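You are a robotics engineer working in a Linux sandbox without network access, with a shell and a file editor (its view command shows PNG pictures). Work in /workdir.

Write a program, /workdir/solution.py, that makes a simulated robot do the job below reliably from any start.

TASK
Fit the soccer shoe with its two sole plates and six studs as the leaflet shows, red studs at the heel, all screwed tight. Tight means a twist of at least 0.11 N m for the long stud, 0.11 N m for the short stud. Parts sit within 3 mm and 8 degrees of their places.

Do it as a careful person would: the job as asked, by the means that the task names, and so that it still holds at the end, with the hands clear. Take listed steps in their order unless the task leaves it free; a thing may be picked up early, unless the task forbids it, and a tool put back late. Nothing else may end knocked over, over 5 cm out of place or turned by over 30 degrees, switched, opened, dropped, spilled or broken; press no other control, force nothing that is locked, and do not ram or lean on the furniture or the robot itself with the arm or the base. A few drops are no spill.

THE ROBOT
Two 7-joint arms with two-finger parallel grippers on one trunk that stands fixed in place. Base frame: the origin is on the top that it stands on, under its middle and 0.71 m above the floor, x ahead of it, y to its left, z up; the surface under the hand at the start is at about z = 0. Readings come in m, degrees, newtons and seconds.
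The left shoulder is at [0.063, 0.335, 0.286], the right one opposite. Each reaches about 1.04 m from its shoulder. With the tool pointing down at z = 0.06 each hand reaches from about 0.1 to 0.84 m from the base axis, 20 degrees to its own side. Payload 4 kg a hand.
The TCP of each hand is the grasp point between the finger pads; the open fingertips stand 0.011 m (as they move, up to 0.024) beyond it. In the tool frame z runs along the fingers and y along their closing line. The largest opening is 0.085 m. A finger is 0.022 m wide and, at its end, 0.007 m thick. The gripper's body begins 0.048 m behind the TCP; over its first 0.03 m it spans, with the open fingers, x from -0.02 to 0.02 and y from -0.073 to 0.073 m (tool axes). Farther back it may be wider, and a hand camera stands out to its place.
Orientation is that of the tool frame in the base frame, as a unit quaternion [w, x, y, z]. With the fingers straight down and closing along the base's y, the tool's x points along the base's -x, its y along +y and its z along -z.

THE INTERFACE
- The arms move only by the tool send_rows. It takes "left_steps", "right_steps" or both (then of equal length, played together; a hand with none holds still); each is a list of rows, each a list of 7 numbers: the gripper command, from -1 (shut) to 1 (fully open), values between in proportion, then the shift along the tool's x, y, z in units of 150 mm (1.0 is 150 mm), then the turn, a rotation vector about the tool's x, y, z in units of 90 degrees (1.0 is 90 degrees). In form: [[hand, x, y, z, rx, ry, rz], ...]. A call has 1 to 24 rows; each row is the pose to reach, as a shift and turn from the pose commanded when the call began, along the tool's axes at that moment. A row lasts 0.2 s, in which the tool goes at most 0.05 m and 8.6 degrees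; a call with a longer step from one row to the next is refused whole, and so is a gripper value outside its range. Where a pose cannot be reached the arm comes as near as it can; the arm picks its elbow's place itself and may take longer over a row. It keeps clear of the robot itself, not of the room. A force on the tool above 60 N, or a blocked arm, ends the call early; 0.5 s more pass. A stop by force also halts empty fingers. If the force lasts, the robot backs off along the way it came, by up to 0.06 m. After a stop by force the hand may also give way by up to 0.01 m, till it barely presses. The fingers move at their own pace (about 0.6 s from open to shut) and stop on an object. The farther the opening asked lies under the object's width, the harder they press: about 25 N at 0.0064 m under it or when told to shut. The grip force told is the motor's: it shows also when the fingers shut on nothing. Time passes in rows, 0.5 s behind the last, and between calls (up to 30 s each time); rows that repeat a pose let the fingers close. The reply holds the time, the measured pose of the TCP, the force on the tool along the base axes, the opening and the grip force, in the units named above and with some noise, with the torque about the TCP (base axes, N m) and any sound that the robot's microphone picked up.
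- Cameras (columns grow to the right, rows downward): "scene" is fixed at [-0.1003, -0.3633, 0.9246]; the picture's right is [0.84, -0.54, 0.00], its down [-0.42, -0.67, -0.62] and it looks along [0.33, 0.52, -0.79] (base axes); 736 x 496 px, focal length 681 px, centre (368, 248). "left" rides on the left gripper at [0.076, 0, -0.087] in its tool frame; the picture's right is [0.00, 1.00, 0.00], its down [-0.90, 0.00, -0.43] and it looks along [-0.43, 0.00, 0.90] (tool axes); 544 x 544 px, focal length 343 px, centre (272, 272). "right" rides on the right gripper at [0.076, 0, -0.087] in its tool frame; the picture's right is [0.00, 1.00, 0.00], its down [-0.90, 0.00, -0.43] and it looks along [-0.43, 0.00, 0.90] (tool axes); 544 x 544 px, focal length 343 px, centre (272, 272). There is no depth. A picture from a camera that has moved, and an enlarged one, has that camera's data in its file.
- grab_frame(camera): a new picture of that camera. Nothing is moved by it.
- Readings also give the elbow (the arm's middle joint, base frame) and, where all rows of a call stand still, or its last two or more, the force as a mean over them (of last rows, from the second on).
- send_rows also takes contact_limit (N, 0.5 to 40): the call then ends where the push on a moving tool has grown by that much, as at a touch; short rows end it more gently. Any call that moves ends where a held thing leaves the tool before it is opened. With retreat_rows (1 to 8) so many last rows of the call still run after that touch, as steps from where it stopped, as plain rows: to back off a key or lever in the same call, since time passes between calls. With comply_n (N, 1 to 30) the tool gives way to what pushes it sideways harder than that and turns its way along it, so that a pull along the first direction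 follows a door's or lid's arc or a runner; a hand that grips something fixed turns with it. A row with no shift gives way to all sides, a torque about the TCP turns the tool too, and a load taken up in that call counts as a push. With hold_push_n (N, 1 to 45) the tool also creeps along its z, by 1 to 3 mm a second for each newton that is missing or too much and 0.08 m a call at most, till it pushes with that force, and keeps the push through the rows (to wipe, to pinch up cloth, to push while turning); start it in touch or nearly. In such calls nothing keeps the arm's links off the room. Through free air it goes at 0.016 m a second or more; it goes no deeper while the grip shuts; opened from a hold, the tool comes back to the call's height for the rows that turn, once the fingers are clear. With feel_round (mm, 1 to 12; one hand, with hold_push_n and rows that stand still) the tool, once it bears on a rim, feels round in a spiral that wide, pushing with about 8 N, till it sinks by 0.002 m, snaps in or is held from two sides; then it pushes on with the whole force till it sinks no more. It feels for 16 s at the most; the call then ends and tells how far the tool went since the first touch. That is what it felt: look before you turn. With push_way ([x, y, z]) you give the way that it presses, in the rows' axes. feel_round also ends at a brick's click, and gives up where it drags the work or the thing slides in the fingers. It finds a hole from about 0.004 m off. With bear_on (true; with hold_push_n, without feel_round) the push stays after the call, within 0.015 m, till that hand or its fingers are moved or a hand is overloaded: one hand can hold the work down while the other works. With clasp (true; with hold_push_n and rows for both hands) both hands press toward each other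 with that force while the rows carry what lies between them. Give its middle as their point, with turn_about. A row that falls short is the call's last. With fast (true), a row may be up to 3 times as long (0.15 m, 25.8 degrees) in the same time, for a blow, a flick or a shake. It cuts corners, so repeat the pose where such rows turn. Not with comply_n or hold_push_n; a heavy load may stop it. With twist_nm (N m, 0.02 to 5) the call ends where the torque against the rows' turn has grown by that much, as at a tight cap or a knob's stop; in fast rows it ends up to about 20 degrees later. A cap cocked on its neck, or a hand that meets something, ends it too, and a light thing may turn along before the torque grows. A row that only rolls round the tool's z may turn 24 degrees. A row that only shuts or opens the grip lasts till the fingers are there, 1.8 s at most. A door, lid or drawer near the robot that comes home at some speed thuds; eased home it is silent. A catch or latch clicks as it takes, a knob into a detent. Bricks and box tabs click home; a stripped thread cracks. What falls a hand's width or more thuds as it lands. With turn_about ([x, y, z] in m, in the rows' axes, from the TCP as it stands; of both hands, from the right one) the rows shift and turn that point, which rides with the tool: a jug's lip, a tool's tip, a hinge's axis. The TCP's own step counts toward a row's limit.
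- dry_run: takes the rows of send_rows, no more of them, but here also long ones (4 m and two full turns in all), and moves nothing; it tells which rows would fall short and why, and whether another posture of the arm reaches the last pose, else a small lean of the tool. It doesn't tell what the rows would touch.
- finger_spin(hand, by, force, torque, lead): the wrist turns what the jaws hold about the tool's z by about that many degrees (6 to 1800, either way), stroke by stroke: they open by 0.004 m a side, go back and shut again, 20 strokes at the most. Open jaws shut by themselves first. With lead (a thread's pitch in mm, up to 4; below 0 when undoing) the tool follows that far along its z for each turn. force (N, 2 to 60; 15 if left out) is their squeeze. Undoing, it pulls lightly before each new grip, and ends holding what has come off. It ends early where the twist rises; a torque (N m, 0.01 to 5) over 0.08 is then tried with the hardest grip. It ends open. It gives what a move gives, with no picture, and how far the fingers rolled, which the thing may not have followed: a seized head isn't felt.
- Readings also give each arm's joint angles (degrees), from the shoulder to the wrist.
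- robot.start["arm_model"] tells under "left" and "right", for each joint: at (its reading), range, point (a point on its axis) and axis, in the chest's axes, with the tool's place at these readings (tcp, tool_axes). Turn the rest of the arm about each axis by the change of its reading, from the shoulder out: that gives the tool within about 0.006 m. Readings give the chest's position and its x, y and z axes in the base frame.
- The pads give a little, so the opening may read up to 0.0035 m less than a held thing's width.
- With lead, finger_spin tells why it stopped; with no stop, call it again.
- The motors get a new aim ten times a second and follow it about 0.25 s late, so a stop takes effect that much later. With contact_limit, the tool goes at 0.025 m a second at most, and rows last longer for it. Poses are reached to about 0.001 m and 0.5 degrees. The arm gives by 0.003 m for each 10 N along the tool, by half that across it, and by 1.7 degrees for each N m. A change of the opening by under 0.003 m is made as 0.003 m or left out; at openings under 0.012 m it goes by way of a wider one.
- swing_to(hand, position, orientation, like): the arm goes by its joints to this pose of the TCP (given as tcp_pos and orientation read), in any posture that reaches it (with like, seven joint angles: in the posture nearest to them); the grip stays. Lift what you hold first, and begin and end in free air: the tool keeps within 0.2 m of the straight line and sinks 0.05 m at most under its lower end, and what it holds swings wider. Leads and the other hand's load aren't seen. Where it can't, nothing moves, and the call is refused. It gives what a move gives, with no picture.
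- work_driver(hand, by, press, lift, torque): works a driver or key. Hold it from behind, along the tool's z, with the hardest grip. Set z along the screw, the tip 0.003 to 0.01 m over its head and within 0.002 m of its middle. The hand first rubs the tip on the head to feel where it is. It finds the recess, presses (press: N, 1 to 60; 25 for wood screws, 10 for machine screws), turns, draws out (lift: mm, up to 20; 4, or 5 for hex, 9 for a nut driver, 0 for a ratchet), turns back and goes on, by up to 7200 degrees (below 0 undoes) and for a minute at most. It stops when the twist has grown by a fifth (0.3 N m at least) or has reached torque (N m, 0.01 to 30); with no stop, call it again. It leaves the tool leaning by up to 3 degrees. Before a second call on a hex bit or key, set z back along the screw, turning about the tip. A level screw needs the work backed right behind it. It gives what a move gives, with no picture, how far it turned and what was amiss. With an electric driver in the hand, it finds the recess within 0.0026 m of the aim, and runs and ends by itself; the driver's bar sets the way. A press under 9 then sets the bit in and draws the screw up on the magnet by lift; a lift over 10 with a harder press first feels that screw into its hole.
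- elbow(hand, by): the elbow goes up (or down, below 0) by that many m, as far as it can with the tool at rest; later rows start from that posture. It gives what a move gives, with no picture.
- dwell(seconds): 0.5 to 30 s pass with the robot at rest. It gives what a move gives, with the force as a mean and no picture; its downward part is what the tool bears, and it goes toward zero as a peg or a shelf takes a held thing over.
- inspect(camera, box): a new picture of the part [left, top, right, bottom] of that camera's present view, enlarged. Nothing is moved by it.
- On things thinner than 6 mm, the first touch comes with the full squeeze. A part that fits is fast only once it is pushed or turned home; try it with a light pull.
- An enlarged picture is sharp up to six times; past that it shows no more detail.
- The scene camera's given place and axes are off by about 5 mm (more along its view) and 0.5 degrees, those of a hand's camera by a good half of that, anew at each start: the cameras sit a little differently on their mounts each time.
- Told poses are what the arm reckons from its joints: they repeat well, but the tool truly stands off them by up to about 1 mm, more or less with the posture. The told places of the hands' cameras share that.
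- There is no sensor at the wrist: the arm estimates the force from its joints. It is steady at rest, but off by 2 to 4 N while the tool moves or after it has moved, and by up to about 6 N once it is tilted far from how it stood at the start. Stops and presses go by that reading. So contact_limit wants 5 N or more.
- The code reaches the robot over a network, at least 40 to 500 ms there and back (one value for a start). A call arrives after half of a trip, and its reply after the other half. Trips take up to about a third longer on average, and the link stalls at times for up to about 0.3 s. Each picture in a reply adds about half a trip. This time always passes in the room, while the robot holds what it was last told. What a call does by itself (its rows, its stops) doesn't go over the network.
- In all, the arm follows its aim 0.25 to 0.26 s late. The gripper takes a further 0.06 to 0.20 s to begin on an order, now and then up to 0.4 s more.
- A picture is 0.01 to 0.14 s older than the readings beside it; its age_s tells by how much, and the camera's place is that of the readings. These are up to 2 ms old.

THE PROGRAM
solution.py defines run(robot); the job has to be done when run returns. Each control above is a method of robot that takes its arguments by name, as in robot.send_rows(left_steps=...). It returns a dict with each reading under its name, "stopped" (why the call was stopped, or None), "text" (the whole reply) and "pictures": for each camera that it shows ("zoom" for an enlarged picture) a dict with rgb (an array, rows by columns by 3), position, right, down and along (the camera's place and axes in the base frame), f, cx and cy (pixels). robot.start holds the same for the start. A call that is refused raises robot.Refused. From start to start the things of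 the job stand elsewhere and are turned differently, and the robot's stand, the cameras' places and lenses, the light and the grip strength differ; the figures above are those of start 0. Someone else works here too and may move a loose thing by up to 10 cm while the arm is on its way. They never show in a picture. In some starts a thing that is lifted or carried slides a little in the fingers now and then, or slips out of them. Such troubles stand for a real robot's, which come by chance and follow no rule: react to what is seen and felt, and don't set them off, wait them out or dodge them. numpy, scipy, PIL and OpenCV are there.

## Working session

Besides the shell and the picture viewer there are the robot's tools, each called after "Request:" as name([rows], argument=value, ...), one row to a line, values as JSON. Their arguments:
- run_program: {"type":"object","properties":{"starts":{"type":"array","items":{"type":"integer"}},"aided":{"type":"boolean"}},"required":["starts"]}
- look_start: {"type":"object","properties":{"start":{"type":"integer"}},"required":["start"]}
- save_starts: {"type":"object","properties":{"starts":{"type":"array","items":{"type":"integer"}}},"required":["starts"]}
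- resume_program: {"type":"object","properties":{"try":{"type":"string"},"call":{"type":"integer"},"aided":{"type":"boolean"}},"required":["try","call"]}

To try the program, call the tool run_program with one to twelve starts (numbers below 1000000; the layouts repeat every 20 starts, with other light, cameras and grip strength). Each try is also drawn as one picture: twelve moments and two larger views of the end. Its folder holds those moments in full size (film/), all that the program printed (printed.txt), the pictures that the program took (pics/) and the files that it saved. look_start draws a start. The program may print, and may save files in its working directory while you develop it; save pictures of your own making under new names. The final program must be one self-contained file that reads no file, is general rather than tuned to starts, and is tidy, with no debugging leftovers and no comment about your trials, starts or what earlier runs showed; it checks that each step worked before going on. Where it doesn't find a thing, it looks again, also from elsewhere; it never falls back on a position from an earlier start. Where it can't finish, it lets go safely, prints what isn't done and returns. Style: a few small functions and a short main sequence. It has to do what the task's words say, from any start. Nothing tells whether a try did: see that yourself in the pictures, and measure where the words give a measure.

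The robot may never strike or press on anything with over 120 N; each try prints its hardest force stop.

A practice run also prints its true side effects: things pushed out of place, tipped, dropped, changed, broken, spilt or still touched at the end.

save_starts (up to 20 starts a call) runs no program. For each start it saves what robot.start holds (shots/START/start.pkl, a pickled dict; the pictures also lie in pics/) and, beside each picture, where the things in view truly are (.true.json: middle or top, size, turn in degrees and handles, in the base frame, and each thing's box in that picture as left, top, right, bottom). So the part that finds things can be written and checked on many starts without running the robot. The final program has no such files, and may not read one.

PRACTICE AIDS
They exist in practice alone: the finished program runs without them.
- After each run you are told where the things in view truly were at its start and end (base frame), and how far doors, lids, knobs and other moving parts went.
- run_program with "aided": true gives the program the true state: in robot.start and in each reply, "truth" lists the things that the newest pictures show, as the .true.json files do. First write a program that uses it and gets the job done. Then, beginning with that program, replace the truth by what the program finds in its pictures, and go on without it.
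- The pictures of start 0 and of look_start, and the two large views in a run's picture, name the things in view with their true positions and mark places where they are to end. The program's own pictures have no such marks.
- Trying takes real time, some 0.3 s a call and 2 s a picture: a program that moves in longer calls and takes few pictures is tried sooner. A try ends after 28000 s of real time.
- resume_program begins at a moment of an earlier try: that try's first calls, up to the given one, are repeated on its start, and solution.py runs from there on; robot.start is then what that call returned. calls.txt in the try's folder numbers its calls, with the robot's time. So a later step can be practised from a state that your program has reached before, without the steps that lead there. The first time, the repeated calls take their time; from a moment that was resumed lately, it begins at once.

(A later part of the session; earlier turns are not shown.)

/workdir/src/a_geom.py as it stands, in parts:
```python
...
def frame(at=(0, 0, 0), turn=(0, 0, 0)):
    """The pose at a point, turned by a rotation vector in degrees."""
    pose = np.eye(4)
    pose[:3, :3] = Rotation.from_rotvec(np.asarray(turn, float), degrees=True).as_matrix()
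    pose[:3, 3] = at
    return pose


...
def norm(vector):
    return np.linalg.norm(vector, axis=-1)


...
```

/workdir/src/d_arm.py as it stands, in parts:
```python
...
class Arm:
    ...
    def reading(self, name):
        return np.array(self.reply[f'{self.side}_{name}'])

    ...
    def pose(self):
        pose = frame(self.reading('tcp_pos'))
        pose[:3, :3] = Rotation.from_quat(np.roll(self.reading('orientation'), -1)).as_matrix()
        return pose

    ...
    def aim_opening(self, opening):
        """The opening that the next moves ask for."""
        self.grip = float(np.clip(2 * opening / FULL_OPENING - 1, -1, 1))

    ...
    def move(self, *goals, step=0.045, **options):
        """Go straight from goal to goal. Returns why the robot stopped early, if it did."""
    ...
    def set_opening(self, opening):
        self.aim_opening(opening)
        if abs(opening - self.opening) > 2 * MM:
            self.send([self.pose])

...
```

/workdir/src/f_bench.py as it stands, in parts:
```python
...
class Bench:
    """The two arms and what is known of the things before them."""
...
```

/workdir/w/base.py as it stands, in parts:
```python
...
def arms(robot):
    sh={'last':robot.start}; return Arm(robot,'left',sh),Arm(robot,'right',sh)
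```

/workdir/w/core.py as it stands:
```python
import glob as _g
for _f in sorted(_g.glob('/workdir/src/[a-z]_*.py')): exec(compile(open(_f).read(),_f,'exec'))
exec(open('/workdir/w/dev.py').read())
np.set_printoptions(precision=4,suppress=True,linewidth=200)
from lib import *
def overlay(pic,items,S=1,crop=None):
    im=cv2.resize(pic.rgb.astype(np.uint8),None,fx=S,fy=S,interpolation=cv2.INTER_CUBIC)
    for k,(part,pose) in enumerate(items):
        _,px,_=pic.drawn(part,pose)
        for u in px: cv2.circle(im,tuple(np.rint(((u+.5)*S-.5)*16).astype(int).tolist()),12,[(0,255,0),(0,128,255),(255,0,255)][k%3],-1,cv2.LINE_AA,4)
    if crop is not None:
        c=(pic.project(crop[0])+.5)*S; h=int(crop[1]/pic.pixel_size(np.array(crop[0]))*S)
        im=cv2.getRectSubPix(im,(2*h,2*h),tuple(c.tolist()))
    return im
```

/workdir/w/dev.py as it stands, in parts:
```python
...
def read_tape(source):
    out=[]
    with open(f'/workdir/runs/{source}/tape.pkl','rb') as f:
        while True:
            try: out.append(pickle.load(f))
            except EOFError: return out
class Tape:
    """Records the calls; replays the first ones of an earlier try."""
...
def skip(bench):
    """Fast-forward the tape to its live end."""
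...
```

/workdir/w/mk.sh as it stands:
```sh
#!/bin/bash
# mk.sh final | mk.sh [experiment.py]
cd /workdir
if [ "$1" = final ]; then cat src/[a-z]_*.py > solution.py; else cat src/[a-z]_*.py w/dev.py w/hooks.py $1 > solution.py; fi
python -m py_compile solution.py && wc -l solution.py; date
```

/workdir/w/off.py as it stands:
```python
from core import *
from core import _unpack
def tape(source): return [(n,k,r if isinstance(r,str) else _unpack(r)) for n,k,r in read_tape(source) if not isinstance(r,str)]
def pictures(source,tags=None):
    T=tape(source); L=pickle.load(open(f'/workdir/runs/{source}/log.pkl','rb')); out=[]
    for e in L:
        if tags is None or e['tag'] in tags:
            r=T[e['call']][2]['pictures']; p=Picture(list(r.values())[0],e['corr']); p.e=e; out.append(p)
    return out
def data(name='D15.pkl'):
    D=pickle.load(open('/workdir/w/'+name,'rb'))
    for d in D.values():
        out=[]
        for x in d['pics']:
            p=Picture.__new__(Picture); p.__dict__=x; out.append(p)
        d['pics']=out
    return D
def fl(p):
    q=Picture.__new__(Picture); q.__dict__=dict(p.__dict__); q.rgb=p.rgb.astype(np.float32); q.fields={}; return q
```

```bash
cd /workdir && cut -c1-190 runs/016_start0/printed.txt | sed -e 's/stopped in row/stop/; s/: the force on the tool changed.*//; s/the twist at the wrist rose to the torque asked for/TWIST/' | head -175
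```

```text
#3 ==== [6.2] locate_shoe [] True
#15 ==== [33.8] calibrate ['left'] True
#28 ==== [67.5] calibrate ['right'] True
#33 survey [0.2  0.28 0.01] [('r', 1.8, 196, 205), ('g', 1.5, 180, 134), ('g', 1.5, 239, 240), ('g', 0.4, 380, 331)]
#38 survey [ 0.2  -0.08  0.01] [('r', 1.8, 196, 205), ('g', 1.5, 180, 134), ('g', 1.5, 239, 240), ('g', 0.4, 380, 331), ('g', 0.6, 185, -123), ('r', 1.6, 127, -19), ('g', 2.0, 160, 63), ('g'
#38 ==== [80.7] locate_board [] True
#48 locate_plate heel plate ag=1.00 [352.8 330.3   4.9] tilt 0 
#48 LOCATED heel plate [352.8 330.1   6. ] tilt 0 ('heel plate', [0.353, 0.33, 0.013], 0)
#48 plan grip on the heel plate 8.6 ['left', np.float64(0.022)] [376.2 324.5  35.9] yaw -13 lean 0
#53 pick heel plate ag=0.98 [353.7 330.3   6. ] tilt 0 d=[0.8 0.2 0. ] turn=[-0.   0.5 -0.1]
#55 [122.8] pick l p=[377.  324.5  36. ] F=[0.8, 2.0, 0.6] w=31.7 q7=-108.0  
#62 check_load heel plate ag=0.78 [341.7 199.  200.6] tilt 0 d=[0.9 0.5 0. ] turn=[ 0.  -0.   0.1]  ev 56/32 held [25.1  0.9 30.1]
#64 check_load heel plate ag=0.75 [341.  198.1 178.4] tilt 0 d=[-0.1 -0.   0. ] turn=[ 0.  -0.  -0.1]  ev 53/55 held [25.1  0.8 30.1]
#66 check_load heel plate ag=0.78 [342.1 197.4 172.2] tilt 0 d=[-0. -0.  0.] turn=[ 0.  -0.   0.1]  ev 54/56 held [25.1  0.8 30.1]
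#68 [142.0] lower_plate l p=[341.6 172.5 185.8] F=[1.1, 0.2, 4.9] w=22.0 q7=-118.1  
#71 fit_plate heel plate ag=0.95 [341.5 197.6 157.2] tilt 1 d=[-0.1 -0.4  1.4] turn=[-0.5  0.6 -0.1]
#71 ==== [144.9] fit_plate ['heel plate'] True
#81 locate_plate forefoot plate ag=1.00 [ 304.9 -125.7    6.1] tilt 0 
#81 LOCATED forefoot plate [ 304.7 -125.7    6. ] tilt 0 ('forefoot plate', [0.305, -0.126, 0.013], 0)
#81 plan grip on the forefoot plate 12.5 ['left', np.float64(0.014)] [ 304.7 -125.7   36.2] yaw -260 lean 0
#86 pick forefoot plate ag=0.71 [ 304.9 -125.9    6. ] tilt 0 d=[ 0.2 -0.2  0. ] turn=[ 0.2 -0.3 -0.2]
#88 [174.2] pick l p=[ 304.5 -125.5   35.4] F=[0.1, 1.2, 0.4] w=24.1 q7=17.2  
#95 check_load forefoot plate ag=0.67 [341.7  65.1 201.2] tilt 0 d=[-0.3 -0.4  0. ] turn=[ 0.  0. -0.]  ev 53/-20 held [ 0.4  0.3 31.1]
#97 check_load forefoot plate ag=0.63 [341.6  65.8 177.7] tilt 0 d=[-0.1 -0.1  0. ] turn=[0.  0.  0.1]  ev 50/55 held [ 0.5  0.4 31.1]
#99 check_load forefoot plate ag=0.65 [341.7  65.6 172.6] tilt 0 d=[-0.  0.  0.] turn=[-0.  0. -0.]  ev 49/50 held [ 0.4  0.4 31.1]
#101 [191.2] lower_plate l p=[342.6  66.4 186.9] F=[-1.3, 1.3, 1.3] w=14.0 q7=46.4 stop 8 (left hand)
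#104 fit_plate forefoot plate ag=0.71 [342.3  66.  155.7] tilt 1 d=[ 0.2  0.1 -0.1] turn=[ 0.8  1.  -0.1]
#104 ==== [193.6] fit_plate ['forefoot plate'] True
#112 find_stud red stud ag=0.97 [194.1 203.7  11.7] tilt 0 
#112 LOCATED red stud [194.1 203.5  11.1] tilt 0 ('long stud', [0.194, 0.204, 0.016], 0)
#112 plan grip on the red stud 93.5 ['right', True] [194.1 203.5  32.1] yaw -45 lean 0
#118 pick red stud ag=0.97 [194.2 204.6  11.1] tilt 0 d=[0.  1.1 0. ] turn=[-0.   0.1  0. ]
#120 [233.2] pick r p=[193.8 204.7  32.4] F=[0.2, 2.6, 0.4] w=27.7 q7=58.9  
#123 [237.3] rise r p=[193.4 204.5 206. ] F=[-0.3, 2.1, 0.2] w=0.0 q7=59.1 stop 5 (right hand): the held thing left the tool; the commanded pose is now the measured one 
Setback: the red stud slipped out of the fingers
#133 find_stud red stud ag=0.97 [124.4 -16.9   5. ] tilt 0 
#133 LOCATED red stud [124.4 -17.1   5. ] tilt 0 ('long stud', [0.125, -0.017, 0.01], 0)
#133 plan grip on the red stud 95.2 ['right', True] [124.4 -17.1  26.1] yaw -60 lean 0
#138 pick red stud ag=0.16 [126.  -20.7   5. ] tilt 0 d=[ 1.6 -3.7  0. ] turn=[-0.  0.  0.]
Setback: the red stud is no longer where it was
#148 find_stud red stud ag=0.13 [110.3 -23.    8.4] tilt 93 
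#153 survey [0.2  0.28 0.01] [('g', 1.5, 239, 240), ('g', 0.6, 185, -123), ('g', 2.0, 160, 63), ('g', 0.3, 370, -188), ('g', 1.6, 219, -83), ('g', 1.7, 179, 134), ('r', 2.0, 214, 277)]
#160 find_stud red stud ag=0.98 [214.3 276.3  11.8] tilt 0 
#160 LOCATED red stud [214.2 276.6  11. ] tilt 0 ('long stud', [0.214, 0.276, 0.016], 0)
#160 plan grip on the red stud 97.6 ['right', True] [214.2 276.6  32.1] yaw -75 lean 0
#165 pick red stud ag=1.00 [214.6 276.9  11. ] tilt 0 d=[0.4 0.3 0. ] turn=[0.  0.1 0. ]
#167 [317.9] pick r p=[214.4 276.3  31.5] F=[-0.5, 0.7, 1.9] w=27.7 q7=28.2  
#175 check_load red stud ag=0.98 [322.1 212.2 196.9] tilt 1 d=[-0.3  0.4  0. ] turn=[-0.  0. -0.]  ev 38/38 held [-0.3  0.5 21. ]
#175 aim_at_post post ag=0.91 [322.1 212.2 155.6] tilt 0 d=[0.3 0.2 0. ]
#176 [336.1] catch_thread r p=[321.9 211.9 196.8] F=[0.2, 1.4, 0.5] w=18.0 q7=126.6  
#177 [338.2] catch_thread r p=[322.2 212.  191. ] F=[-0.8, 1.2, 3.2] w=17.3 q7=126.5 stop 6 (right hand)
#178 [344.1] catch_thread r p=[322.7 212.  190.4] F=[0.4, 0.8, 4.7] w=16.6 q7=-48.2  
#179 [346.6] catch_thread r p=[322.  211.7 190.1] F=[0.8, -0.4, 5.1] w=16.9 q7=-107.8  
#180 [349.1] catch_thread r p=[321.9 211.8 190.1] F=[2.9, 1.4, -4.3] w=16.9 q7=-107.7  
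#181 [350.2] catch_thread r p=[321.8 211.8 190.1] F=[2.6, 0.8, -1.4] w=16.9 q7=-107.7  
#182 ==== [351.5] start_stud ['red stud', 0] True
#184 stud_on_post red stud ag=0.96 [321.3 211.7 169.2] tilt 0 d=[-0.4 -0.2  4.7] turn=[-0.1  0.  -0. ]
#186 [355.8] tighten r p=[320.7 211.5 190.7] F=[0.5, 0.6, 2.0] w=28.1 q7=-107.9  
#187 [427.8] spin [322.4 212.4 189.2] [-0.7, 1.0, 1.3] 960.0 6 None 
#188 [497.4] spin [321.6 211.8 187.4] [0.5, 1.3, 2.0] 890.0 6 None 
#190 stud_on_post red stud ag=0.99 [321.2 212.2 165.1] tilt 0 d=[-0.6  0.3  0.5] turn=[0.2 0.2 0. ]
#192 [501.6] tighten r p=[320.7 212.4 187.3] F=[0.5, 1.8, 2.2] w=25.9 q7=-166.5  
#193 [546.0] spin [322.  211.6 186.5] [-0.5, 1.7, 1.3] 216.0 6 TWIST 
#194 [585.3] spin [322.8 211.4 185.9] [-0.6, 1.8, 1.1] 323.0 5 TWIST 
#196 stud_on_post red stud ag=0.99 [321.8 211.6 164.9] tilt 0 d=[-0.  -0.4  0.4] turn=[-0.   0.1 -0. ]
#196 ==== [586.7] tighten ['red stud', 0] True
#203 survey [0.2  0.28 0.01] [('g', 1.5, 239, 240), ('g', 0.6, 185, -123), ('g', 2.0, 160, 63), ('g', 0.3, 370, -188), ('g', 1.6, 219, -83), ('g', 1.7, 179, 134)]
#208 survey [ 0.2  -0.08  0.01] [('g', 1.5, 239, 240), ('g', 1.7, 179, 134), ('g', 0.7, 185, -123), ('r', 2.0, 60, -86), ('g', 2.0, 160, 63), ('g', 0.3, 369, -187), ('g', 0.4, 346, -185), ('
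#215 find_stud red stud ag=0.97 [ 57.3 -85.8   5.3] tilt 0 
#215 LOCATED red stud [ 57.7 -86.    5. ] tilt 0 ('long stud', [0.058, -0.086, 0.01], 0)
#215 plan grip on the red stud 89.4 ['left', True] [ 57.7 -86.   26.1] yaw -210 lean 0
#221 pick red stud ag=0.99 [ 57.6 -87.2   5. ] tilt 0 d=[-0.1 -1.1  0. ] turn=[ 0.1 -0.1 -0. ]
#223 [646.0] pick l p=[ 57.2 -87.3  26.3] F=[-1.4, 0.3, 1.5] w=27.7 q7=-62.3  
#231 check_load red stud ag=0.95 [362.3 212.3 196.5] tilt 0 d=[ 0.7  0.5 -0. ] turn=[ 0. -0.  0.]  ev 33/15 held [ 0.1  0.8 21.4]
#231 aim_at_post post ag=0.89 [362.3 212.4 155.9] tilt 0 d=[ 0.7  0.4 -0. ]
#232 [659.7] catch_thread l p=[362.  212.8 197.2] F=[-0.8, -0.1, -0.2] w=16.9 q7=-126.9  
#233 [661.7] catch_thread l p=[361.6 212.  191.3] F=[0.8, 0.4, 1.1] w=16.9 q7=-127.6 stop 6 (left hand)
#234 [667.6] catch_thread l p=[362.  212.  190.8] F=[-4.9, -0.7, 3.2] w=16.6 q7=55.9  
#235 [670.1] catch_thread l p=[362.1 212.1 190.5] F=[-4.3, 0.5, 6.2] w=16.6 q7=114.2  
#236 [672.4] catch_thread l p=[362.2 212.2 190.6] F=[-1.2, -1.3, -9.4] w=16.6 q7=114.3  
#237 [673.4] catch_thread l p=[362.3 212.2 190.6] F=[-2.5, -0.7, -4.6] w=16.6 q7=114.3  
#238 ==== [675.1] start_stud ['red stud', 1] True
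#240 stud_on_post red stud ag=0.98 [361.4 212.4 169.7] tilt 0 d=[-0.2  0.4  4.8] turn=[ 0.  -0.2  0. ]
#242 [679.4] tighten l p=[360.6 212.6 192.2] F=[-1.7, 0.5, 0.3] w=28.1 q7=114.3  
#243 [740.4] spin [361.8 212.4 189.6] [-1.7, 0.0, 0.5] 830.0 6 None 
#244 [810.7] spin [361.7 213.1 186.9] [-1.9, 1.5, -0.2] 900.0 6 None 
#246 stud_on_post red stud ag=1.00 [362.6 212.4 164.3] tilt 0 d=[ 1.   0.4 -0.5] turn=[ 0.3 -0.1 -0. ]
#248 [815.0] tighten l p=[362.5 213.1 187.2] F=[-0.7, -0.4, -0.6] w=25.9 q7=171.6  
#249 [876.4] spin [362.8 212.8 187. ] [-1.8, 0.4, -0.9] 416.0 6 None 
#250 [953.7] spin [362.4 212.2 188.6] [-0.8, -1.1, 0.4] 537.0 9 None 
#252 stud_on_post red stud ag=0.99 [361.2 212.7 166.3] tilt 1 d=[-0.3  0.7  1.4] turn=[ 0.4 -0.3 -0. ]
#254 [958.0] tighten l p=[360.8 211.7 188.8] F=[-0.3, 1.4, -0.6] w=28.1 q7=91.6  
#255 [972.5] spin [361.3 211.3 188.4] [-1.0, 1.0, -0.7] 39.0 2 TWIST 
#256 [1034.5] spin [362.4 211.3 188.6] [-1.3, 0.4, -0.9] 491.0 7 None 
#258 stud_on_post red stud ag=0.96 [363.  212.2 163.7] tilt 1 d=[ 1.4  0.2 -1.1] turn=[ 0.6 -0.1 -0. ]
#260 [1038.8] tighten l p=[363.  212.5 186.2] F=[0.3, 0.6, 1.0] w=25.9 q7=174.7  
#261 [1083.5] spin [362.2 212.5 187.4] [-0.2, 0.7, -0.1] 170.0 5 TWIST 
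#262 [1098.0] spin [362.3 212.5 187.5] [-1.1, 0.2, -1.4] 39.0 2 TWIST 
#264 stud_on_post red stud ag=1.00 [361.9 212.2 166.2] tilt 1 d=[0.3 0.1 1.3] turn=[ 0.5 -0.1  0. ]
#264 ==== [1099.2] tighten ['red stud', 1] True
#273 find_stud grey stud ag=0.95 [161.1  62.7   5. ] tilt 0 
#273 LOCATED grey stud [161.1  62.9   5. ] tilt 0 ('short stud', [0.161, 0.063, 0.007], 0)
#273 plan grip on the grey stud 94.1 ['left', True] [161.1  62.9  26.1] yaw 0 lean 0
#278 pick grey stud ag=0.96 [161.2  63.6   5. ] tilt 0 d=[0.  0.7 0. ] turn=[-0.1 -0.  -0. ]
#280 [1131.3] pick l p=[160.5  63.7  26.4] F=[-0.9, 0.6, 1.1] w=28.1 q7=100.1  
#288 check_load grey stud ag=0.97 [319.1  95.  197.4] tilt 0 d=[ 0.7 -0.1  0. ] turn=[-0. -0. -0.]  ev 44/15 held [ 0.2  0.7 20.6]
#288 aim_at_post post ag=0.90 [318.3  97.1 155.9] tilt 0 d=[0.4 1.2 0. ]
#289 [1153.5] catch_thread l p=[317.   97.3 195.9] F=[0.2, 0.5, 0.4] w=16.9 q7=-126.9  
#290 [1155.6] catch_thread l p=[317.8  96.6 190.6] F=[-0.5, -1.2, 1.0] w=16.9 q7=-126.8 stop 6 (left hand)
#291 [1161.5] catch_thread l p=[318.1  97.6 190.1] F=[-4.4, -1.4, 3.4] w=16.6 q7=52.5  
#292 [1164.3] catch_thread l p=[318.4  97.4 189.8] F=[-3.4, 1.1, 5.0] w=16.6 q7=108.0  
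#293 [1166.7] catch_thread l p=[318.5  97.4 190. ] F=[-3.4, 1.3, -1.0] w=16.6 q7=107.9 stop 7 (left hand)
#294 [1167.8] catch_thread l p=[318.5  97.4 189.9] F=[-4.3, 2.3, 4.0] w=16.6 q7=107.8  
#295 ==== [1170.0] start_stud ['grey stud', 2] True
#297 stud_on_post grey stud ag=0.97 [317.6  97.5 169.3] tilt 0 d=[-0.3  1.7  4.5] turn=[-0.3  0.   0. ]
#299 [1174.4] tighten l p=[317.1  98.  192.3] F=[-1.5, -0.3, -0.5] w=28.1 q7=107.5  
#300 [1234.2] spin [318.2  97.5 190.1] [-0.7, 0.2, 0.2] 820.0 6 None 
#301 [1304.0] spin [318.2  97.5 188.1] [0.7, 0.0, 1.0] 900.0 6 None 
#303 stud_on_post grey stud ag=0.98 [318.7  96.4 163.3] tilt 1 d=[ 0.7  0.6 -1.6] turn=[-0.6  0.1  0. ]
#305 [1308.5] tighten l p=[319.2  97.1 185.7] F=[-0.6, 0.6, 0.7] w=25.9 q7=170.6  
#306 [1379.5] spin [318.2  98.  184.5] [0.5, -0.5, -0.6] 372.0 9 TWIST 
#307 [1394.1] spin [318.3  98.5 184.6] [-0.9, -0.4, 0.2] 49.0 2 TWIST 
#309 stud_on_post grey stud ag=1.00 [317.1  96.5 166.3] tilt 0 d=[-0.8  0.7  1.4] turn=[-0.2 -0.3  0. ]
#309 ==== [1395.5] tighten ['grey stud', 2] True
#318 find_stud grey stud ag=0.93 [179.5 133.1  10.8] tilt 0 
#318 LOCATED grey stud [179.3 133.1  11. ] tilt 0 ('short stud', [0.179, 0.133, 0.013], 0)
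#318 plan grip on the grey stud 93.8 ['right', True] [179.3 133.1  32.1] yaw -180 lean 0
#324 pick grey stud ag=0.98 [179.1 133.2  11. ] tilt 0 d=[-0.2  0.1  0. ] turn=[ 0.1  0.  -0. ]
#326 [1436.5] pick r p=[179.5 132.9  31.7] F=[0.1, 1.6, 1.9] w=28.1 q7=-75.8  
#334 check_load grey stud ag=0.93 [365.   96.5 196.6] tilt 0 d=[-0.1  0.5  0. ] turn=[0. 0. 0.]  ev 43/45 held [ 0.1  0.5 20.9]
#334 aim_at_post post ag=0.93 [365.6  97.1 155.6] tilt 0 d=[-0.4  1.1  0. ]
#335 [1458.4] catch_thread r p=[366.7  96.5 194.7] F=[-1.1, 2.1, 1.7] w=17.6 q7=127.7  
#336 [1460.6] catch_thread r p=[365.8  97.1 190.9] F=[-0.3, 2.3, 2.2] w=17.6 q7=127.5 stop 5 (right hand)
#337 [1466.6] catch_thread r p=[365.5  96.7 190.4] F=[0.6, 1.8, 5.9] w=16.9 q7=-42.9  
#338 [1469.2] catch_thread r p=[365.7  97.3 190. ] F=[0.7, 1.4, 5.8] w=16.9 q7=-99.9  
#339 [1471.4] catch_thread r p=[365.6  97.4 190.1] F=[2.7, 3.5, -6.4] w=16.9 q7=-99.8  
#340 [1472.6] catch_thread r p=[365.6  97.3 190.1] F=[1.9, 2.8, -3.0] w=16.9 q7=-99.8  
#341 ==== [1474.4] start_stud ['grey stud', 3] True
#343 stud_on_post grey stud ag=0.92 [365.9  96.2 170.2] tilt 0 d=[-0.2  0.2  5.6] turn=[ 0.  -0.3 -0. ]
#345 [1478.8] tighten r p=[364.8  96.6 193.7] F=[-0.2, 1.4, 2.6] w=28.1 q7=-100.3  
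#346 [1550.8] spin [365.8  96.4 193.1] [-0.4, 1.4, 1.6] 970.0 6 None 
#347 [1620.9] spin [366.4  96.9 191.8] [-0.9, 2.0, 1.6] 900.0 6 None 
#349 stud_on_post grey stud ag=0.95 [365.5  97.  165.7] tilt 0 d=[-0.5  0.9  1.1] turn=[ 0.1 -0.   0. ]
#351 [1625.8] tighten r p=[365.5  97.  188.9] F=[-1.4, 2.8, 3.4] w=28.8 q7=-174.1  
#352 [1647.0] spin [365.3  97.  189.3] [-0.4, 2.1, 2.0] 21.0 2 TWIST 
#353 [1683.5] spin [366.   96.3 188.6] [-0.7, 2.5, 1.4] 231.0 5 TWIST 
#355 stud_on_post grey stud ag=1.00 [365.9  96.6 165.3] tilt 0 d=[-0.1  0.6  0.8] turn=[0.2 0.2 0. ]
#355 ==== [1684.8] tighten ['grey stud', 3] True
#364 find_stud grey stud ag=0.97 [220.9 -82.9  11.2] tilt 0 
#364 LOCATED grey stud [220.7 -82.7  11. ] tilt 0 ('short stud', [0.221, -0.083, 0.013], 0)
#364 plan grip on the grey stud 95.3 ['right', True] [220.7 -82.7  32.1] yaw -60 lean 0
#369 pick grey stud ag=0.96 [221.3 -82.3  11. ] tilt 0 d=[0.7 0.4 0. ] turn=[-0.  0.  0.]
#371 [1720.9] pick r p=[221.3 -81.9  32.4] F=[-1.8, 1.7, 2.5] w=27.7 q7=62.4  
#379 check_load grey stud ag=0.92 [312.4  36.8 196.4] tilt 0 d=[ 1.1  0.6 -0. ] turn=[-0.  0.  0.]  ev 37/14 held [-0.5  0.5 20.7]
#379 aim_at_post post ag=0.89 [310.   37.7 155.6] tilt 0 d=[-1.2  1.8  0. ]
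#380 [1734.6] catch_thread r p=[309.2  37.5 195.4] F=[-0.1, 0.6, 2.3] w=16.9 q7=127.7  
#381 [1736.8] catch_thread r p=[309.9  37.2 188.7] F=[-1.2, 1.5, 4.5] w=16.9 q7=127.1  
#382 [1742.7] catch_thread r p=[310.4  37.7 188.2] F=[2.7, 0.8, 4.9] w=16.6 q7=-44.4  
#383 [1745.2] catch_thread r p=[310.2  37.4 188. ] F=[1.7, 0.8, 4.7] w=16.6 q7=-99.5  
#384 [1747.8] catch_thread r p=[310.2  37.4 188.1] F=[-0.1, 1.9, 1.1] w=16.6 q7=-99.3 stop 7 (right hand)
#385 [1748.9] catch_thread r p=[310.1  37.4 188. ] F=[-0.1, 0.2, 5.7] w=16.6 q7=-99.4  
#386 ==== [1750.6] start_stud ['grey stud', 4] True
#388 stud_on_post grey stud ag=0.97 [309.8  35.9 171.4] tilt 1 d=[-1.3  0.   6.8] turn=[-0.4 -0.3  0. ]
#390 [1754.9] tighten r p=[309.7  35.5 193.6] F=[-0.9, 0.9, 3.1] w=28.1 q7=-100.3  
#391 [1817.1] spin [309.6  37.3 192.6] [-0.2, 2.2, 2.5] 810.0 6 None 
#392 [1876.7] spin [310.1  37.2 192.3] [-0.9, 2.2, 2.0] 720.0 5 None 
#394 stud_on_post grey stud ag=0.99 [310.   37.9 164.7] tilt 0 d=[-1.1  2.   0.2] turn=[ 0.1 -0.  -0. ]
#396 [1881.8] tighten r p=[310.2  37.4 187.7] F=[-1.5, 2.0, 2.4] w=28.8 q7=-172.0  
#397 [1947.8] spin [309.3  37.  187. ] [-0.1, 1.1, 2.5] 540.0 7 None 
#398 [1968.1] spin [310.   37.  186.9] [-0.5, 2.1, 1.9] 12.0 2 TWIST 
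#400 stud_on_post grey stud ag=1.00 [310.9  36.7 167. ] tilt 0 d=[-0.3  0.8  2.4] turn=[-0.1 -0.4  0. ]
#402 [1972.4] tighten r p=[310.8  36.2 189.3] F=[-0.2, 2.7, 2.0] w=27.4 q7=-37.4  
#403 [2031.8] spin [310.   37.2 188.8] [-0.4, 1.0, 1.2] 511.0 7 None 
#404 [2097.7] spin [309.4  37.2 187.7] [-1.2, 2.3, 2.1] 346.0 7 None 
#406 stud_on_post grey stud ag=0.99 [310.8  36.6 167. ] tilt 1 d=[-0.4  0.7  2.5] turn=[ 0.2 -0.5  0. ]
```

```bash
cd /workdir/w && cat > t17.py <<'EOF'
from off import *
import sys
for src in sys.argv[1:]:
  T=read_tape(src); T=[t for t in T if not isinstance(t[2],str)]
  last=None; shown=False; rolled=[]
  for i,(n,k,r) in enumerate(T):
    if n=='finger_spin':
        s=k['hand']; tcp=np.array(r[s+'_tcp_pos']); rolled.append((r['fingers rolled'],'T' if r['stopped'] else '-',round(tcp[2]*1000,1)))
        if not shown: print(r['text'][:100],'...',r['text'][-300:]); shown=True
    ex=[l for l in r.get('text','').split('\n') if 'sound' in l or 'crack' in l or 'thud' in l or 'click' in l]
    if ex: print(i,ex)
    if n=='inspect' and r.get('truth'):
        S=[t for t in r['truth'] if t['name'].endswith(' stud') and t['centre'][2]>0.15]
        cam=r['pictures']['zoom']
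        if rolled:
            t=min(S,key=lambda t:norm(np.array(t['centre'][:2])-tcp[:2]))
            sh=[t for t in r['truth'] if 'shoe' in t['name'] and 'clamp' in t['name']]
            print(i,rolled,t['centre'],t.get('turn'),t['foot_top_z'],[ (x['centre'],x.get('turn')) for x in sh]); rolled=[]
  print([k for k in S[0]] if S else '')
EOF
python t17.py 016_start0 016_start13
```

```text
clock: 427.8
left_tcp_pos: [0.3224, 0.5348, 0.3304]
left_orientation: [0.001, 0.88, -0.475, 0.0]
lef ... .06, 0.0]
right_gripper_width: 0.0259
right_gripper_force: 0.0
right_joint angles: [77.8, 46.8, 30.9, 61.6, -22.9, 76.6, -174.2]
right_elbow: [0.131, -0.0301, 0.5719]
chest position: [-0.0, -0.0, 0.2859]
chest axes: [[1.0, 0.0, 0.0], [0.0, 1.0, 0.0], [0.0, 0.0, 1.0]]
fingers rolled: 960.0
strokes: 6
190 [(960.0, '-', np.float64(189.2)), (890.0, '-', np.float64(187.4))] [0.322, 0.212, 0.17] None [0.16, 0.179] [([0.342, 0.1, 0.086], None)]
196 [(216.0, 'T', np.float64(186.5)), (323.0, 'T', np.float64(185.9))] [0.322, 0.212, 0.169] None [0.16, 0.179] [([0.342, 0.1, 0.086], None)]
246 [(830.0, '-', np.float64(189.6)), (900.0, '-', np.float64(186.9))] [0.362, 0.212, 0.17] None [0.16, 0.179] [([0.342, 0.1, 0.086], None)]
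252 [(416.0, '-', np.float64(187.0)), (537.0, '-', np.float64(188.6))] [0.362, 0.213, 0.169] None [0.16, 0.179] [([0.342, 0.101, 0.086], None)]
258 [(39.0, 'T', np.float64(188.4)), (491.0, '-', np.float64(188.6))] [0.362, 0.213, 0.169] None [0.16, 0.179] [([0.342, 0.101, 0.086], None)]
264 [(170.0, 'T', np.float64(187.4)), (39.0, 'T', np.float64(187.5))] [0.362, 0.213, 0.169] None [0.16, 0.179] [([0.342, 0.101, 0.086], None)]
303 [(820.0, '-', np.float64(190.1)), (900.0, '-', np.float64(188.1))] [0.318, 0.097, 0.167] None [0.16, 0.174] [([0.342, 0.101, 0.086], None)]
309 [(372.0, 'T', np.float64(184.5)), (49.0, 'T', np.float64(184.6))] [0.318, 0.097, 0.167] None [0.16, 0.174] [([0.342, 0.101, 0.086], None)]
349 [(970.0, '-', np.float64(193.1)), (900.0, '-', np.float64(191.8))] [0.366, 0.097, 0.167] None [0.16, 0.174] [([0.342, 0.101, 0.086], None)]
355 [(21.0, 'T', np.float64(189.3)), (231.0, 'T', np.float64(188.6))] [0.366, 0.097, 0.167] None [0.16, 0.174] [([0.342, 0.101, 0.086], None)]
394 [(810.0, '-', np.float64(192.6)), (720.0, '-', np.float64(192.3))] [0.31, 0.037, 0.168] None [0.161, 0.175] [([0.341, 0.101, 0.086], None)]
400 [(540.0, '-', np.float64(187.0)), (12.0, 'T', np.float64(186.9))] [0.31, 0.037, 0.167] None [0.16, 0.174] [([0.341, 0.101, 0.086], None)]
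406 [(511.0, '-', np.float64(188.8)), (346.0, '-', np.float64(187.7))] [0.309, 0.037, 0.167] None [0.16, 0.174] [([0.341, 0.101, 0.086], None)]
412 [(466.0, '-', np.float64(188.6)), (413.0, '-', np.float64(188.4))] [0.309, 0.037, 0.167] None [0.16, 0.174] [([0.341, 0.101, 0.086], None)]
418 [(39.0, 'T', np.float64(188.1)), (382.0, 'T', np.float64(188.5))] [0.309, 0.037, 0.167] None [0.16, 0.174] [([0.341, 0.101, 0.086], None)]
424 [(38.0, 'T', np.float64(191.7)), (123.0, 'T', np.float64(197.9))] [0.309, 0.037, 0.167] None [0.16, 0.174] [([0.341, 0.101, 0.086], None)]
431 [(2.0, 'T', np.float64(191.4)), (88.0, 'T', np.float64(197.9))] [0.309, 0.037, 0.167] None [0.16, 0.174] [([0.341, 0.101, 0.086], None)]
440 [(39.0, 'T', np.float64(191.6)), (150.0, 'T', np.float64(197.9))] [0.309, 0.037, 0.167] None [0.16, 0.174] [([0.341, 0.101, 0.086], None)]
446 [(38.0, 'T', np.float64(191.7)), (67.0, 'T', np.float64(197.9))] [0.309, 0.037, 0.167] None [0.16, 0.174] [([0.341, 0.101, 0.086], None)]
453 [(482.0, 'T', np.float64(184.7)), (297.0, '-', np.float64(184.8))] [0.309, 0.038, 0.167] None [0.16, 0.174] [([0.341, 0.101, 0.086], None)]
459 [(45.0, 'T', np.float64(191.7)), (66.0, 'T', np.float64(197.9))] [0.309, 0.038, 0.167] None [0.16, 0.174] [([0.341, 0.101, 0.086], None)]
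466 [(380.0, '-', np.float64(187.8)), (0.0, 'T', np.float64(184.0))] [0.319, 0.038, 0.167] None [0.16, 0.174] [([0.35, 0.102, 0.086], None)]
['name', 'centre', 'size', 'yaw', 'tilt', 'foot_top_z']
clock: 335.0
left_tcp_pos: [0.3187, 0.5348, 0.3299]
left_orientation: [0.003, 0.995, -0.101, 0.0]
le ... 09, 0.12]
right_gripper_width: 0.028
right_gripper_force: 0.0
right_joint angles: [74.2, 53.2, 24.5, 45.5, -20.1, 83.8, -168.7]
right_elbow: [0.158, -0.0058, 0.5361]
chest position: [0.0, 0.0001, 0.2856]
chest axes: [[1.0, 0.0, 0.0], [0.0, 1.0, 0.0], [0.0, 0.0, 1.0]]
fingers rolled: 950.0
strokes: 6
143 [(950.0, '-', np.float64(192.4)), (890.0, '-', np.float64(191.6))] [0.322, 0.262, 0.17] None [0.16, 0.179] [([0.342, 0.15, 0.086], None)]
149 [(71.0, 'T', np.float64(188.5)), (2.0, 'T', np.float64(188.5))] [0.322, 0.262, 0.169] None [0.16, 0.179] [([0.342, 0.15, 0.086], None)]
215 [(830.0, '-', np.float64(188.4)), (900.0, '-', np.float64(186.4))] [0.362, 0.262, 0.17] None [0.16, 0.179] [([0.342, 0.151, 0.086], None)]
221 [(157.0, 'T', np.float64(187.6)), (2.0, 'T', np.float64(187.6))] [0.362, 0.263, 0.169] None [0.16, 0.179] [([0.342, 0.151, 0.086], None)]
261 [(970.0, '-', np.float64(191.0)), (890.0, '-', np.float64(190.6))] [0.318, 0.147, 0.167] None [0.16, 0.174] [([0.342, 0.151, 0.086], None)]
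267 [(45.0, 'T', np.float64(187.7)), (2.0, 'T', np.float64(187.7))] [0.318, 0.147, 0.167] None [0.16, 0.174] [([0.342, 0.151, 0.086], None)]
332 [(960.0, '-', np.float64(190.6)), (900.0, '-', np.float64(188.4))] [0.366, 0.147, 0.167] None [0.16, 0.174] [([0.342, 0.151, 0.086], None)]
338 [(48.0, 'T', np.float64(190.9)), (2.0, 'T', np.float64(191.3))] [0.366, 0.147, 0.167] None [0.16, 0.174] [([0.342, 0.151, 0.086], None)]
377 [(800.0, '-', np.float64(190.1)), (900.0, '-', np.float64(188.7))] [0.311, 0.087, 0.167] None [0.16, 0.174] [([0.342, 0.151, 0.086], None)]
383 [(193.0, 'T', np.float64(188.2)), (2.0, 'T', np.float64(188.1))] [0.311, 0.087, 0.167] None [0.16, 0.174] [([0.342, 0.151, 0.086], None)]
422 [(970.0, '-', np.float64(190.2)), (900.0, '-', np.float64(187.2))] [0.373, 0.087, 0.167] None [0.16, 0.174] [([0.342, 0.151, 0.086], None)]
428 [(45.0, 'T', np.float64(188.1)), (2.0, 'T', np.float64(187.9))] [0.373, 0.087, 0.167] None [0.16, 0.174] [([0.342, 0.151, 0.086], None)]
['name', 'centre', 'size', 'yaw', 'tilt', 'foot_top_z']
```

```bash
cd /workdir/w && sed -i "s/t.get('turn'),t\['foot_top_z'\]/t['yaw'],t['foot_top_z'][0]/; s/x.get('turn')/x['yaw']/; s/round(tcp\[2\]\*1000,1)/float(round(tcp[2]*1000,1))/; s/if not shown: .*//" t17.py && python t17.py 016_start0 | cut -c1-150; sed -n '60,100p' ../runs/016_start13/printed.txt | cut -c1-170
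```

```text
190 [(960.0, '-', 189.2), (890.0, '-', 187.4)] [0.322, 0.212, 0.17] 43.0 0.16 [([0.342, 0.1, 0.086], -90.0)]
196 [(216.0, 'T', 186.5), (323.0, 'T', 185.9)] [0.322, 0.212, 0.169] -28.0 0.16 [([0.342, 0.1, 0.086], -90.0)]
246 [(830.0, '-', 189.6), (900.0, '-', 186.9)] [0.362, 0.212, 0.17] -13.0 0.16 [([0.342, 0.1, 0.086], -90.0)]
252 [(416.0, '-', 187.0), (537.0, '-', 188.6)] [0.362, 0.213, 0.169] 162.0 0.16 [([0.342, 0.101, 0.086], -90.0)]
258 [(39.0, 'T', 188.4), (491.0, '-', 188.6)] [0.362, 0.213, 0.169] 161.0 0.16 [([0.342, 0.101, 0.086], -90.0)]
264 [(170.0, 'T', 187.4), (39.0, 'T', 187.5)] [0.362, 0.213, 0.169] 160.0 0.16 [([0.342, 0.101, 0.086], -90.0)]
303 [(820.0, '-', 190.1), (900.0, '-', 188.1)] [0.318, 0.097, 0.167] 112.0 0.16 [([0.342, 0.101, 0.086], -90.0)]
309 [(372.0, 'T', 184.5), (49.0, 'T', 184.6)] [0.318, 0.097, 0.167] -85.0 0.16 [([0.342, 0.101, 0.086], -90.0)]
349 [(970.0, '-', 193.1), (900.0, '-', 191.8)] [0.366, 0.097, 0.167] 149.0 0.16 [([0.342, 0.101, 0.086], -90.0)]
355 [(21.0, 'T', 189.3), (231.0, 'T', 188.6)] [0.366, 0.097, 0.167] 117.0 0.16 [([0.342, 0.101, 0.086], -91.0)]
394 [(810.0, '-', 192.6), (720.0, '-', 192.3)] [0.31, 0.037, 0.168] -93.0 0.161 [([0.341, 0.101, 0.086], -91.0)]
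400 [(540.0, '-', 187.0), (12.0, 'T', 186.9)] [0.31, 0.037, 0.167] -117.0 0.16 [([0.341, 0.101, 0.086], -91.0)]
406 [(511.0, '-', 188.8), (346.0, '-', 187.7)] [0.309, 0.037, 0.167] -119.0 0.16 [([0.341, 0.101, 0.086], -91.0)]
412 [(466.0, '-', 188.6), (413.0, '-', 188.4)] [0.309, 0.037, 0.167] -120.0 0.16 [([0.341, 0.101, 0.086], -91.0)]
418 [(39.0, 'T', 188.1), (382.0, 'T', 188.5)] [0.309, 0.037, 0.167] -121.0 0.16 [([0.341, 0.101, 0.086], -91.0)]
424 [(38.0, 'T', 191.7), (123.0, 'T', 197.9)] [0.309, 0.037, 0.167] -121.0 0.16 [([0.341, 0.101, 0.086], -91.0)]
431 [(2.0, 'T', 191.4), (88.0, 'T', 197.9)] [0.309, 0.037, 0.167] -123.0 0.16 [([0.341, 0.101, 0.086], -91.0)]
440 [(39.0, 'T', 191.6), (150.0, 'T', 197.9)] [0.309, 0.037, 0.167] -123.0 0.16 [([0.341, 0.101, 0.086], -91.0)]
446 [(38.0, 'T', 191.7), (67.0, 'T', 197.9)] [0.309, 0.037, 0.167] -123.0 0.16 [([0.341, 0.101, 0.086], -91.0)]
453 [(482.0, 'T', 184.7), (297.0, '-', 184.8)] [0.309, 0.038, 0.167] -125.0 0.16 [([0.341, 0.101, 0.086], -91.0)]
459 [(45.0, 'T', 191.7), (66.0, 'T', 197.9)] [0.309, 0.038, 0.167] -125.0 0.16 [([0.341, 0.101, 0.086], -91.0)]
466 [(380.0, '-', 187.8), (0.0, 'T', 184.0)] [0.319, 0.038, 0.167] -125.0 0.16 [([0.35, 0.102, 0.086], -90.0)]
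['name', 'centre', 'size', 'yaw', 'tilt', 'foot_top_z']
#184 find_stud red stud ag=0.97 [216.  -92.   11.6] tilt 0 
#184 LOCATED red stud [216.  -91.8  11. ] tilt 0 ('long stud', [0.216, -0.092, 0.016], 0)
#184 plan grip on the red stud 93.5 ['left', True] [216.  -91.8  32.1] yaw -225 lean 0
#190 pick red stud ag=1.00 [216.4 -92.3  11. ] tilt 0 d=[ 0.4 -0.4  0. ] turn=[ 0.1  0.  -0. ]
#192 [524.0] pick l p=[217.1 -92.4  32.3] F=[-0.2, 2.2, 1.6] w=27.6 q7=-25.4  
#200 check_load red stud ag=0.98 [362.1 261.6 196.4] tilt 0 d=[ 0.2 -0.1 -0. ] turn=[0. 0. 0.]  ev 36/35 held [ 0.4  0.1 21.4]
#200 aim_at_post post ag=0.90 [362.1 262.9 155.4] tilt 0 d=[0.3 0.7 0. ]
#201 [537.5] catch_thread l p=[361.2 263.6 195.6] F=[-1.1, 1.4, 0.1] w=17.5 q7=-125.1  
#202 [539.1] catch_thread l p=[361.9 262.9 191. ] F=[-0.2, 0.4, 0.0] w=17.5 q7=-126.7 stopped in row 5 (left hand): the force on the tool changed by as much as was asked;
#203 [544.9] catch_thread l p=[362.6 262.1 190.6] F=[-3.8, 0.3, 3.0] w=17.5 q7=57.7  
#204 [547.3] catch_thread l p=[362.3 262.4 190.4] F=[-2.5, -1.8, 5.1] w=17.5 q7=118.0  
#205 [549.6] catch_thread l p=[362.3 262.4 190.4] F=[-0.6, 0.8, 0.0] w=17.5 q7=118.1 stopped in row 7 (left hand): the force on the tool changed by as much as was asked; 
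#206 [550.5] catch_thread l p=[362.2 262.4 190.4] F=[-3.3, -1.8, 5.8] w=17.1 q7=117.8  
#207 ==== [552.0] start_stud ['red stud', 1] True
#209 stud_on_post red stud ag=0.98 [361.8 262.1 169. ] tilt 0 d=[-0.  -0.1  4.6] turn=[ 0.1 -0.1 -0. ]
#211 [555.6] tighten l p=[361.5 261.5 191. ] F=[0.4, 0.1, 0.9] w=27.3 q7=117.7  
#212 [616.7] spin [362.1 262.4 188.4] [0.4, 1.5, 0.7] 830.0 6 None 
#213 [686.1] spin [362.  262.5 186.4] [-0.3, 1.0, -0.9] 900.0 6 None 
#215 stud_on_post red stud ag=0.99 [362.3 262.5 164.3] tilt 0 d=[ 0.6  0.3 -0.2] turn=[0.1 0.  0. ]
#217 [689.6] tighten l p=[362.9 262.7 187.4] F=[-0.2, 1.5, 1.2] w=25.9 q7=172.0  
#218 [723.0] spin [362.6 262.4 187.6] [0.1, 0.5, -0.7] 157.0 4 the twist at the wrist rose to the torque asked for 
#219 [734.1] spin [362.8 262.3 187.6] [0.5, 0.4, -0.2] 2.0 2 the twist at the wrist rose to the torque asked for 
#221 stud_on_post red stud ag=0.98 [362.1 262.9 164.5] tilt 0 d=[0.3 0.7 0. ] turn=[-0.2 -0.2  0. ]
#221 ==== [735.2] tighten ['red stud', 1] True
#230 find_stud grey stud ag=0.95 [162.2  88.9   5.1] tilt 1 
#230 LOCATED grey stud [162.2  88.9   5.1] tilt 1 ('short stud', [0.162, 0.089, 0.007], 0)
#230 plan grip on the grey stud 93.4 ['right', True] [162.2  88.9  26.1] yaw 0 lean 0
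#236 pick grey stud ag=0.97 [162.3  88.9   5.1] tilt 0 d=[0.1 0.1 0. ] turn=[-0.1 -0.1 -0. ]
#238 [771.0] pick r p=[162.7  88.2  26.3] F=[0.0, -1.7, -1.9] w=27.6 q7=101.4  
#246 check_load grey stud ag=0.96 [319.2 145.8 196. ] tilt 0 d=[ 0.3 -0.2 -0. ] turn=[-0. -0. -0.]  ev 46/46 held [-0.6 -0.2 21.2]
#246 aim_at_post post ag=0.95 [318.1 146.4 155.9] tilt 0 d=[-0.   0.4 -0. ]
#247 [780.9] catch_thread r p=[317.  146.2 196.1] F=[0.3, -0.2, -1.1] w=17.8 q7=127.2  
#248 [782.8] catch_thread r p=[317.6 146.5 191.1] F=[-1.6, -4.1, 2.4] w=17.5 q7=127.2  
#249 [788.5] catch_thread r p=[319.1 146.7 190.4] F=[-1.3, -1.8, 4.0] w=17.5 q7=-44.4  
#250 [790.9] catch_thread r p=[318.7 145.8 189.9] F=[0.3, -0.6, 5.7] w=17.5 q7=-101.7  
#251 [793.0] catch_thread r p=[318.6 145.8 189.9] F=[3.3, 3.0, -4.4] w=17.5 q7=-101.8  
#252 [793.9] catch_thread r p=[318.6 145.7 189.9] F=[2.5, 2.1, -1.5] w=17.5 q7=-101.8  
#253 ==== [795.0] start_stud ['grey stud', 2] True
#255 stud_on_post grey stud ag=0.98 [318.4 146.2 169.9] tilt 0 d=[0.3 0.2 4.9] turn=[-0.1 -0.  -0. ]
#257 [798.5] tighten r p=[317.9 147.1 192.4] F=[0.4, -0.5, -1.6] w=27.6 q7=-102.7  
#258 [870.5] spin [318.1 146.6 191. ] [-0.2, -1.5, -1.7] 970.0 6 None 
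```

```bash
cd /workdir && cat > w/e5.py <<'EOF'
def run(robot):
    tp=Tape(robot,'016_start0',186); bench=Bench(tp); skip(bench); arm=bench.arms[1]
    post=np.array([0.3221,0.2122,0.1556])
    def show(tag):
        r=tp.inspect(camera='right',box=[200,200,340,340])
        t=min([t for t in r['truth'] if t['name'].endswith(' stud')],key=lambda t:norm(t['centre']-post))
        print('   ',tag,t['yaw'],t['centre'],arm.reading('wrist_torque'))
    def spin(**k):
        arm.reply=tp.finger_spin(hand='right',**k); arm.aim_opening(arm.opening); show(k)
    arm.aim_opening(arm.opening)
    arm.move(frame(post+Z*(0.006+0.0241)-arm.pose[:3,3])@arm.pose)
    spin(by=1500,lead=0.1,torque=0.04,force=15)
    spin(by=800,lead=0.1,torque=0.04)
    for t in (0.06,0.079,0.09,0.11,0.13,0.15,0.17,0.19): spin(by=120,lead=0.1,torque=t)
    for t in (0.06,0.09,0.11,0.13,0.15,0.17,0.19,0.22): 
        spin(by=-20,lead=-0.1,torque=t)
        if not arm.reply['stopped']: break
    arm.set_opening(0.028)
    spin(by=-90,lead=-0.1,torque=0.3)
    arm.set_opening(0.028)
    spin(by=400,lead=0.1,torque=0.16)
    spin(by=120,lead=0.1,torque=0.16)
    spin(by=120,lead=0.1,torque=0.16,force=60)
EOF
w/mk.sh w/e5.py
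```

```text
1394 solution.py
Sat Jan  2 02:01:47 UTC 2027
```

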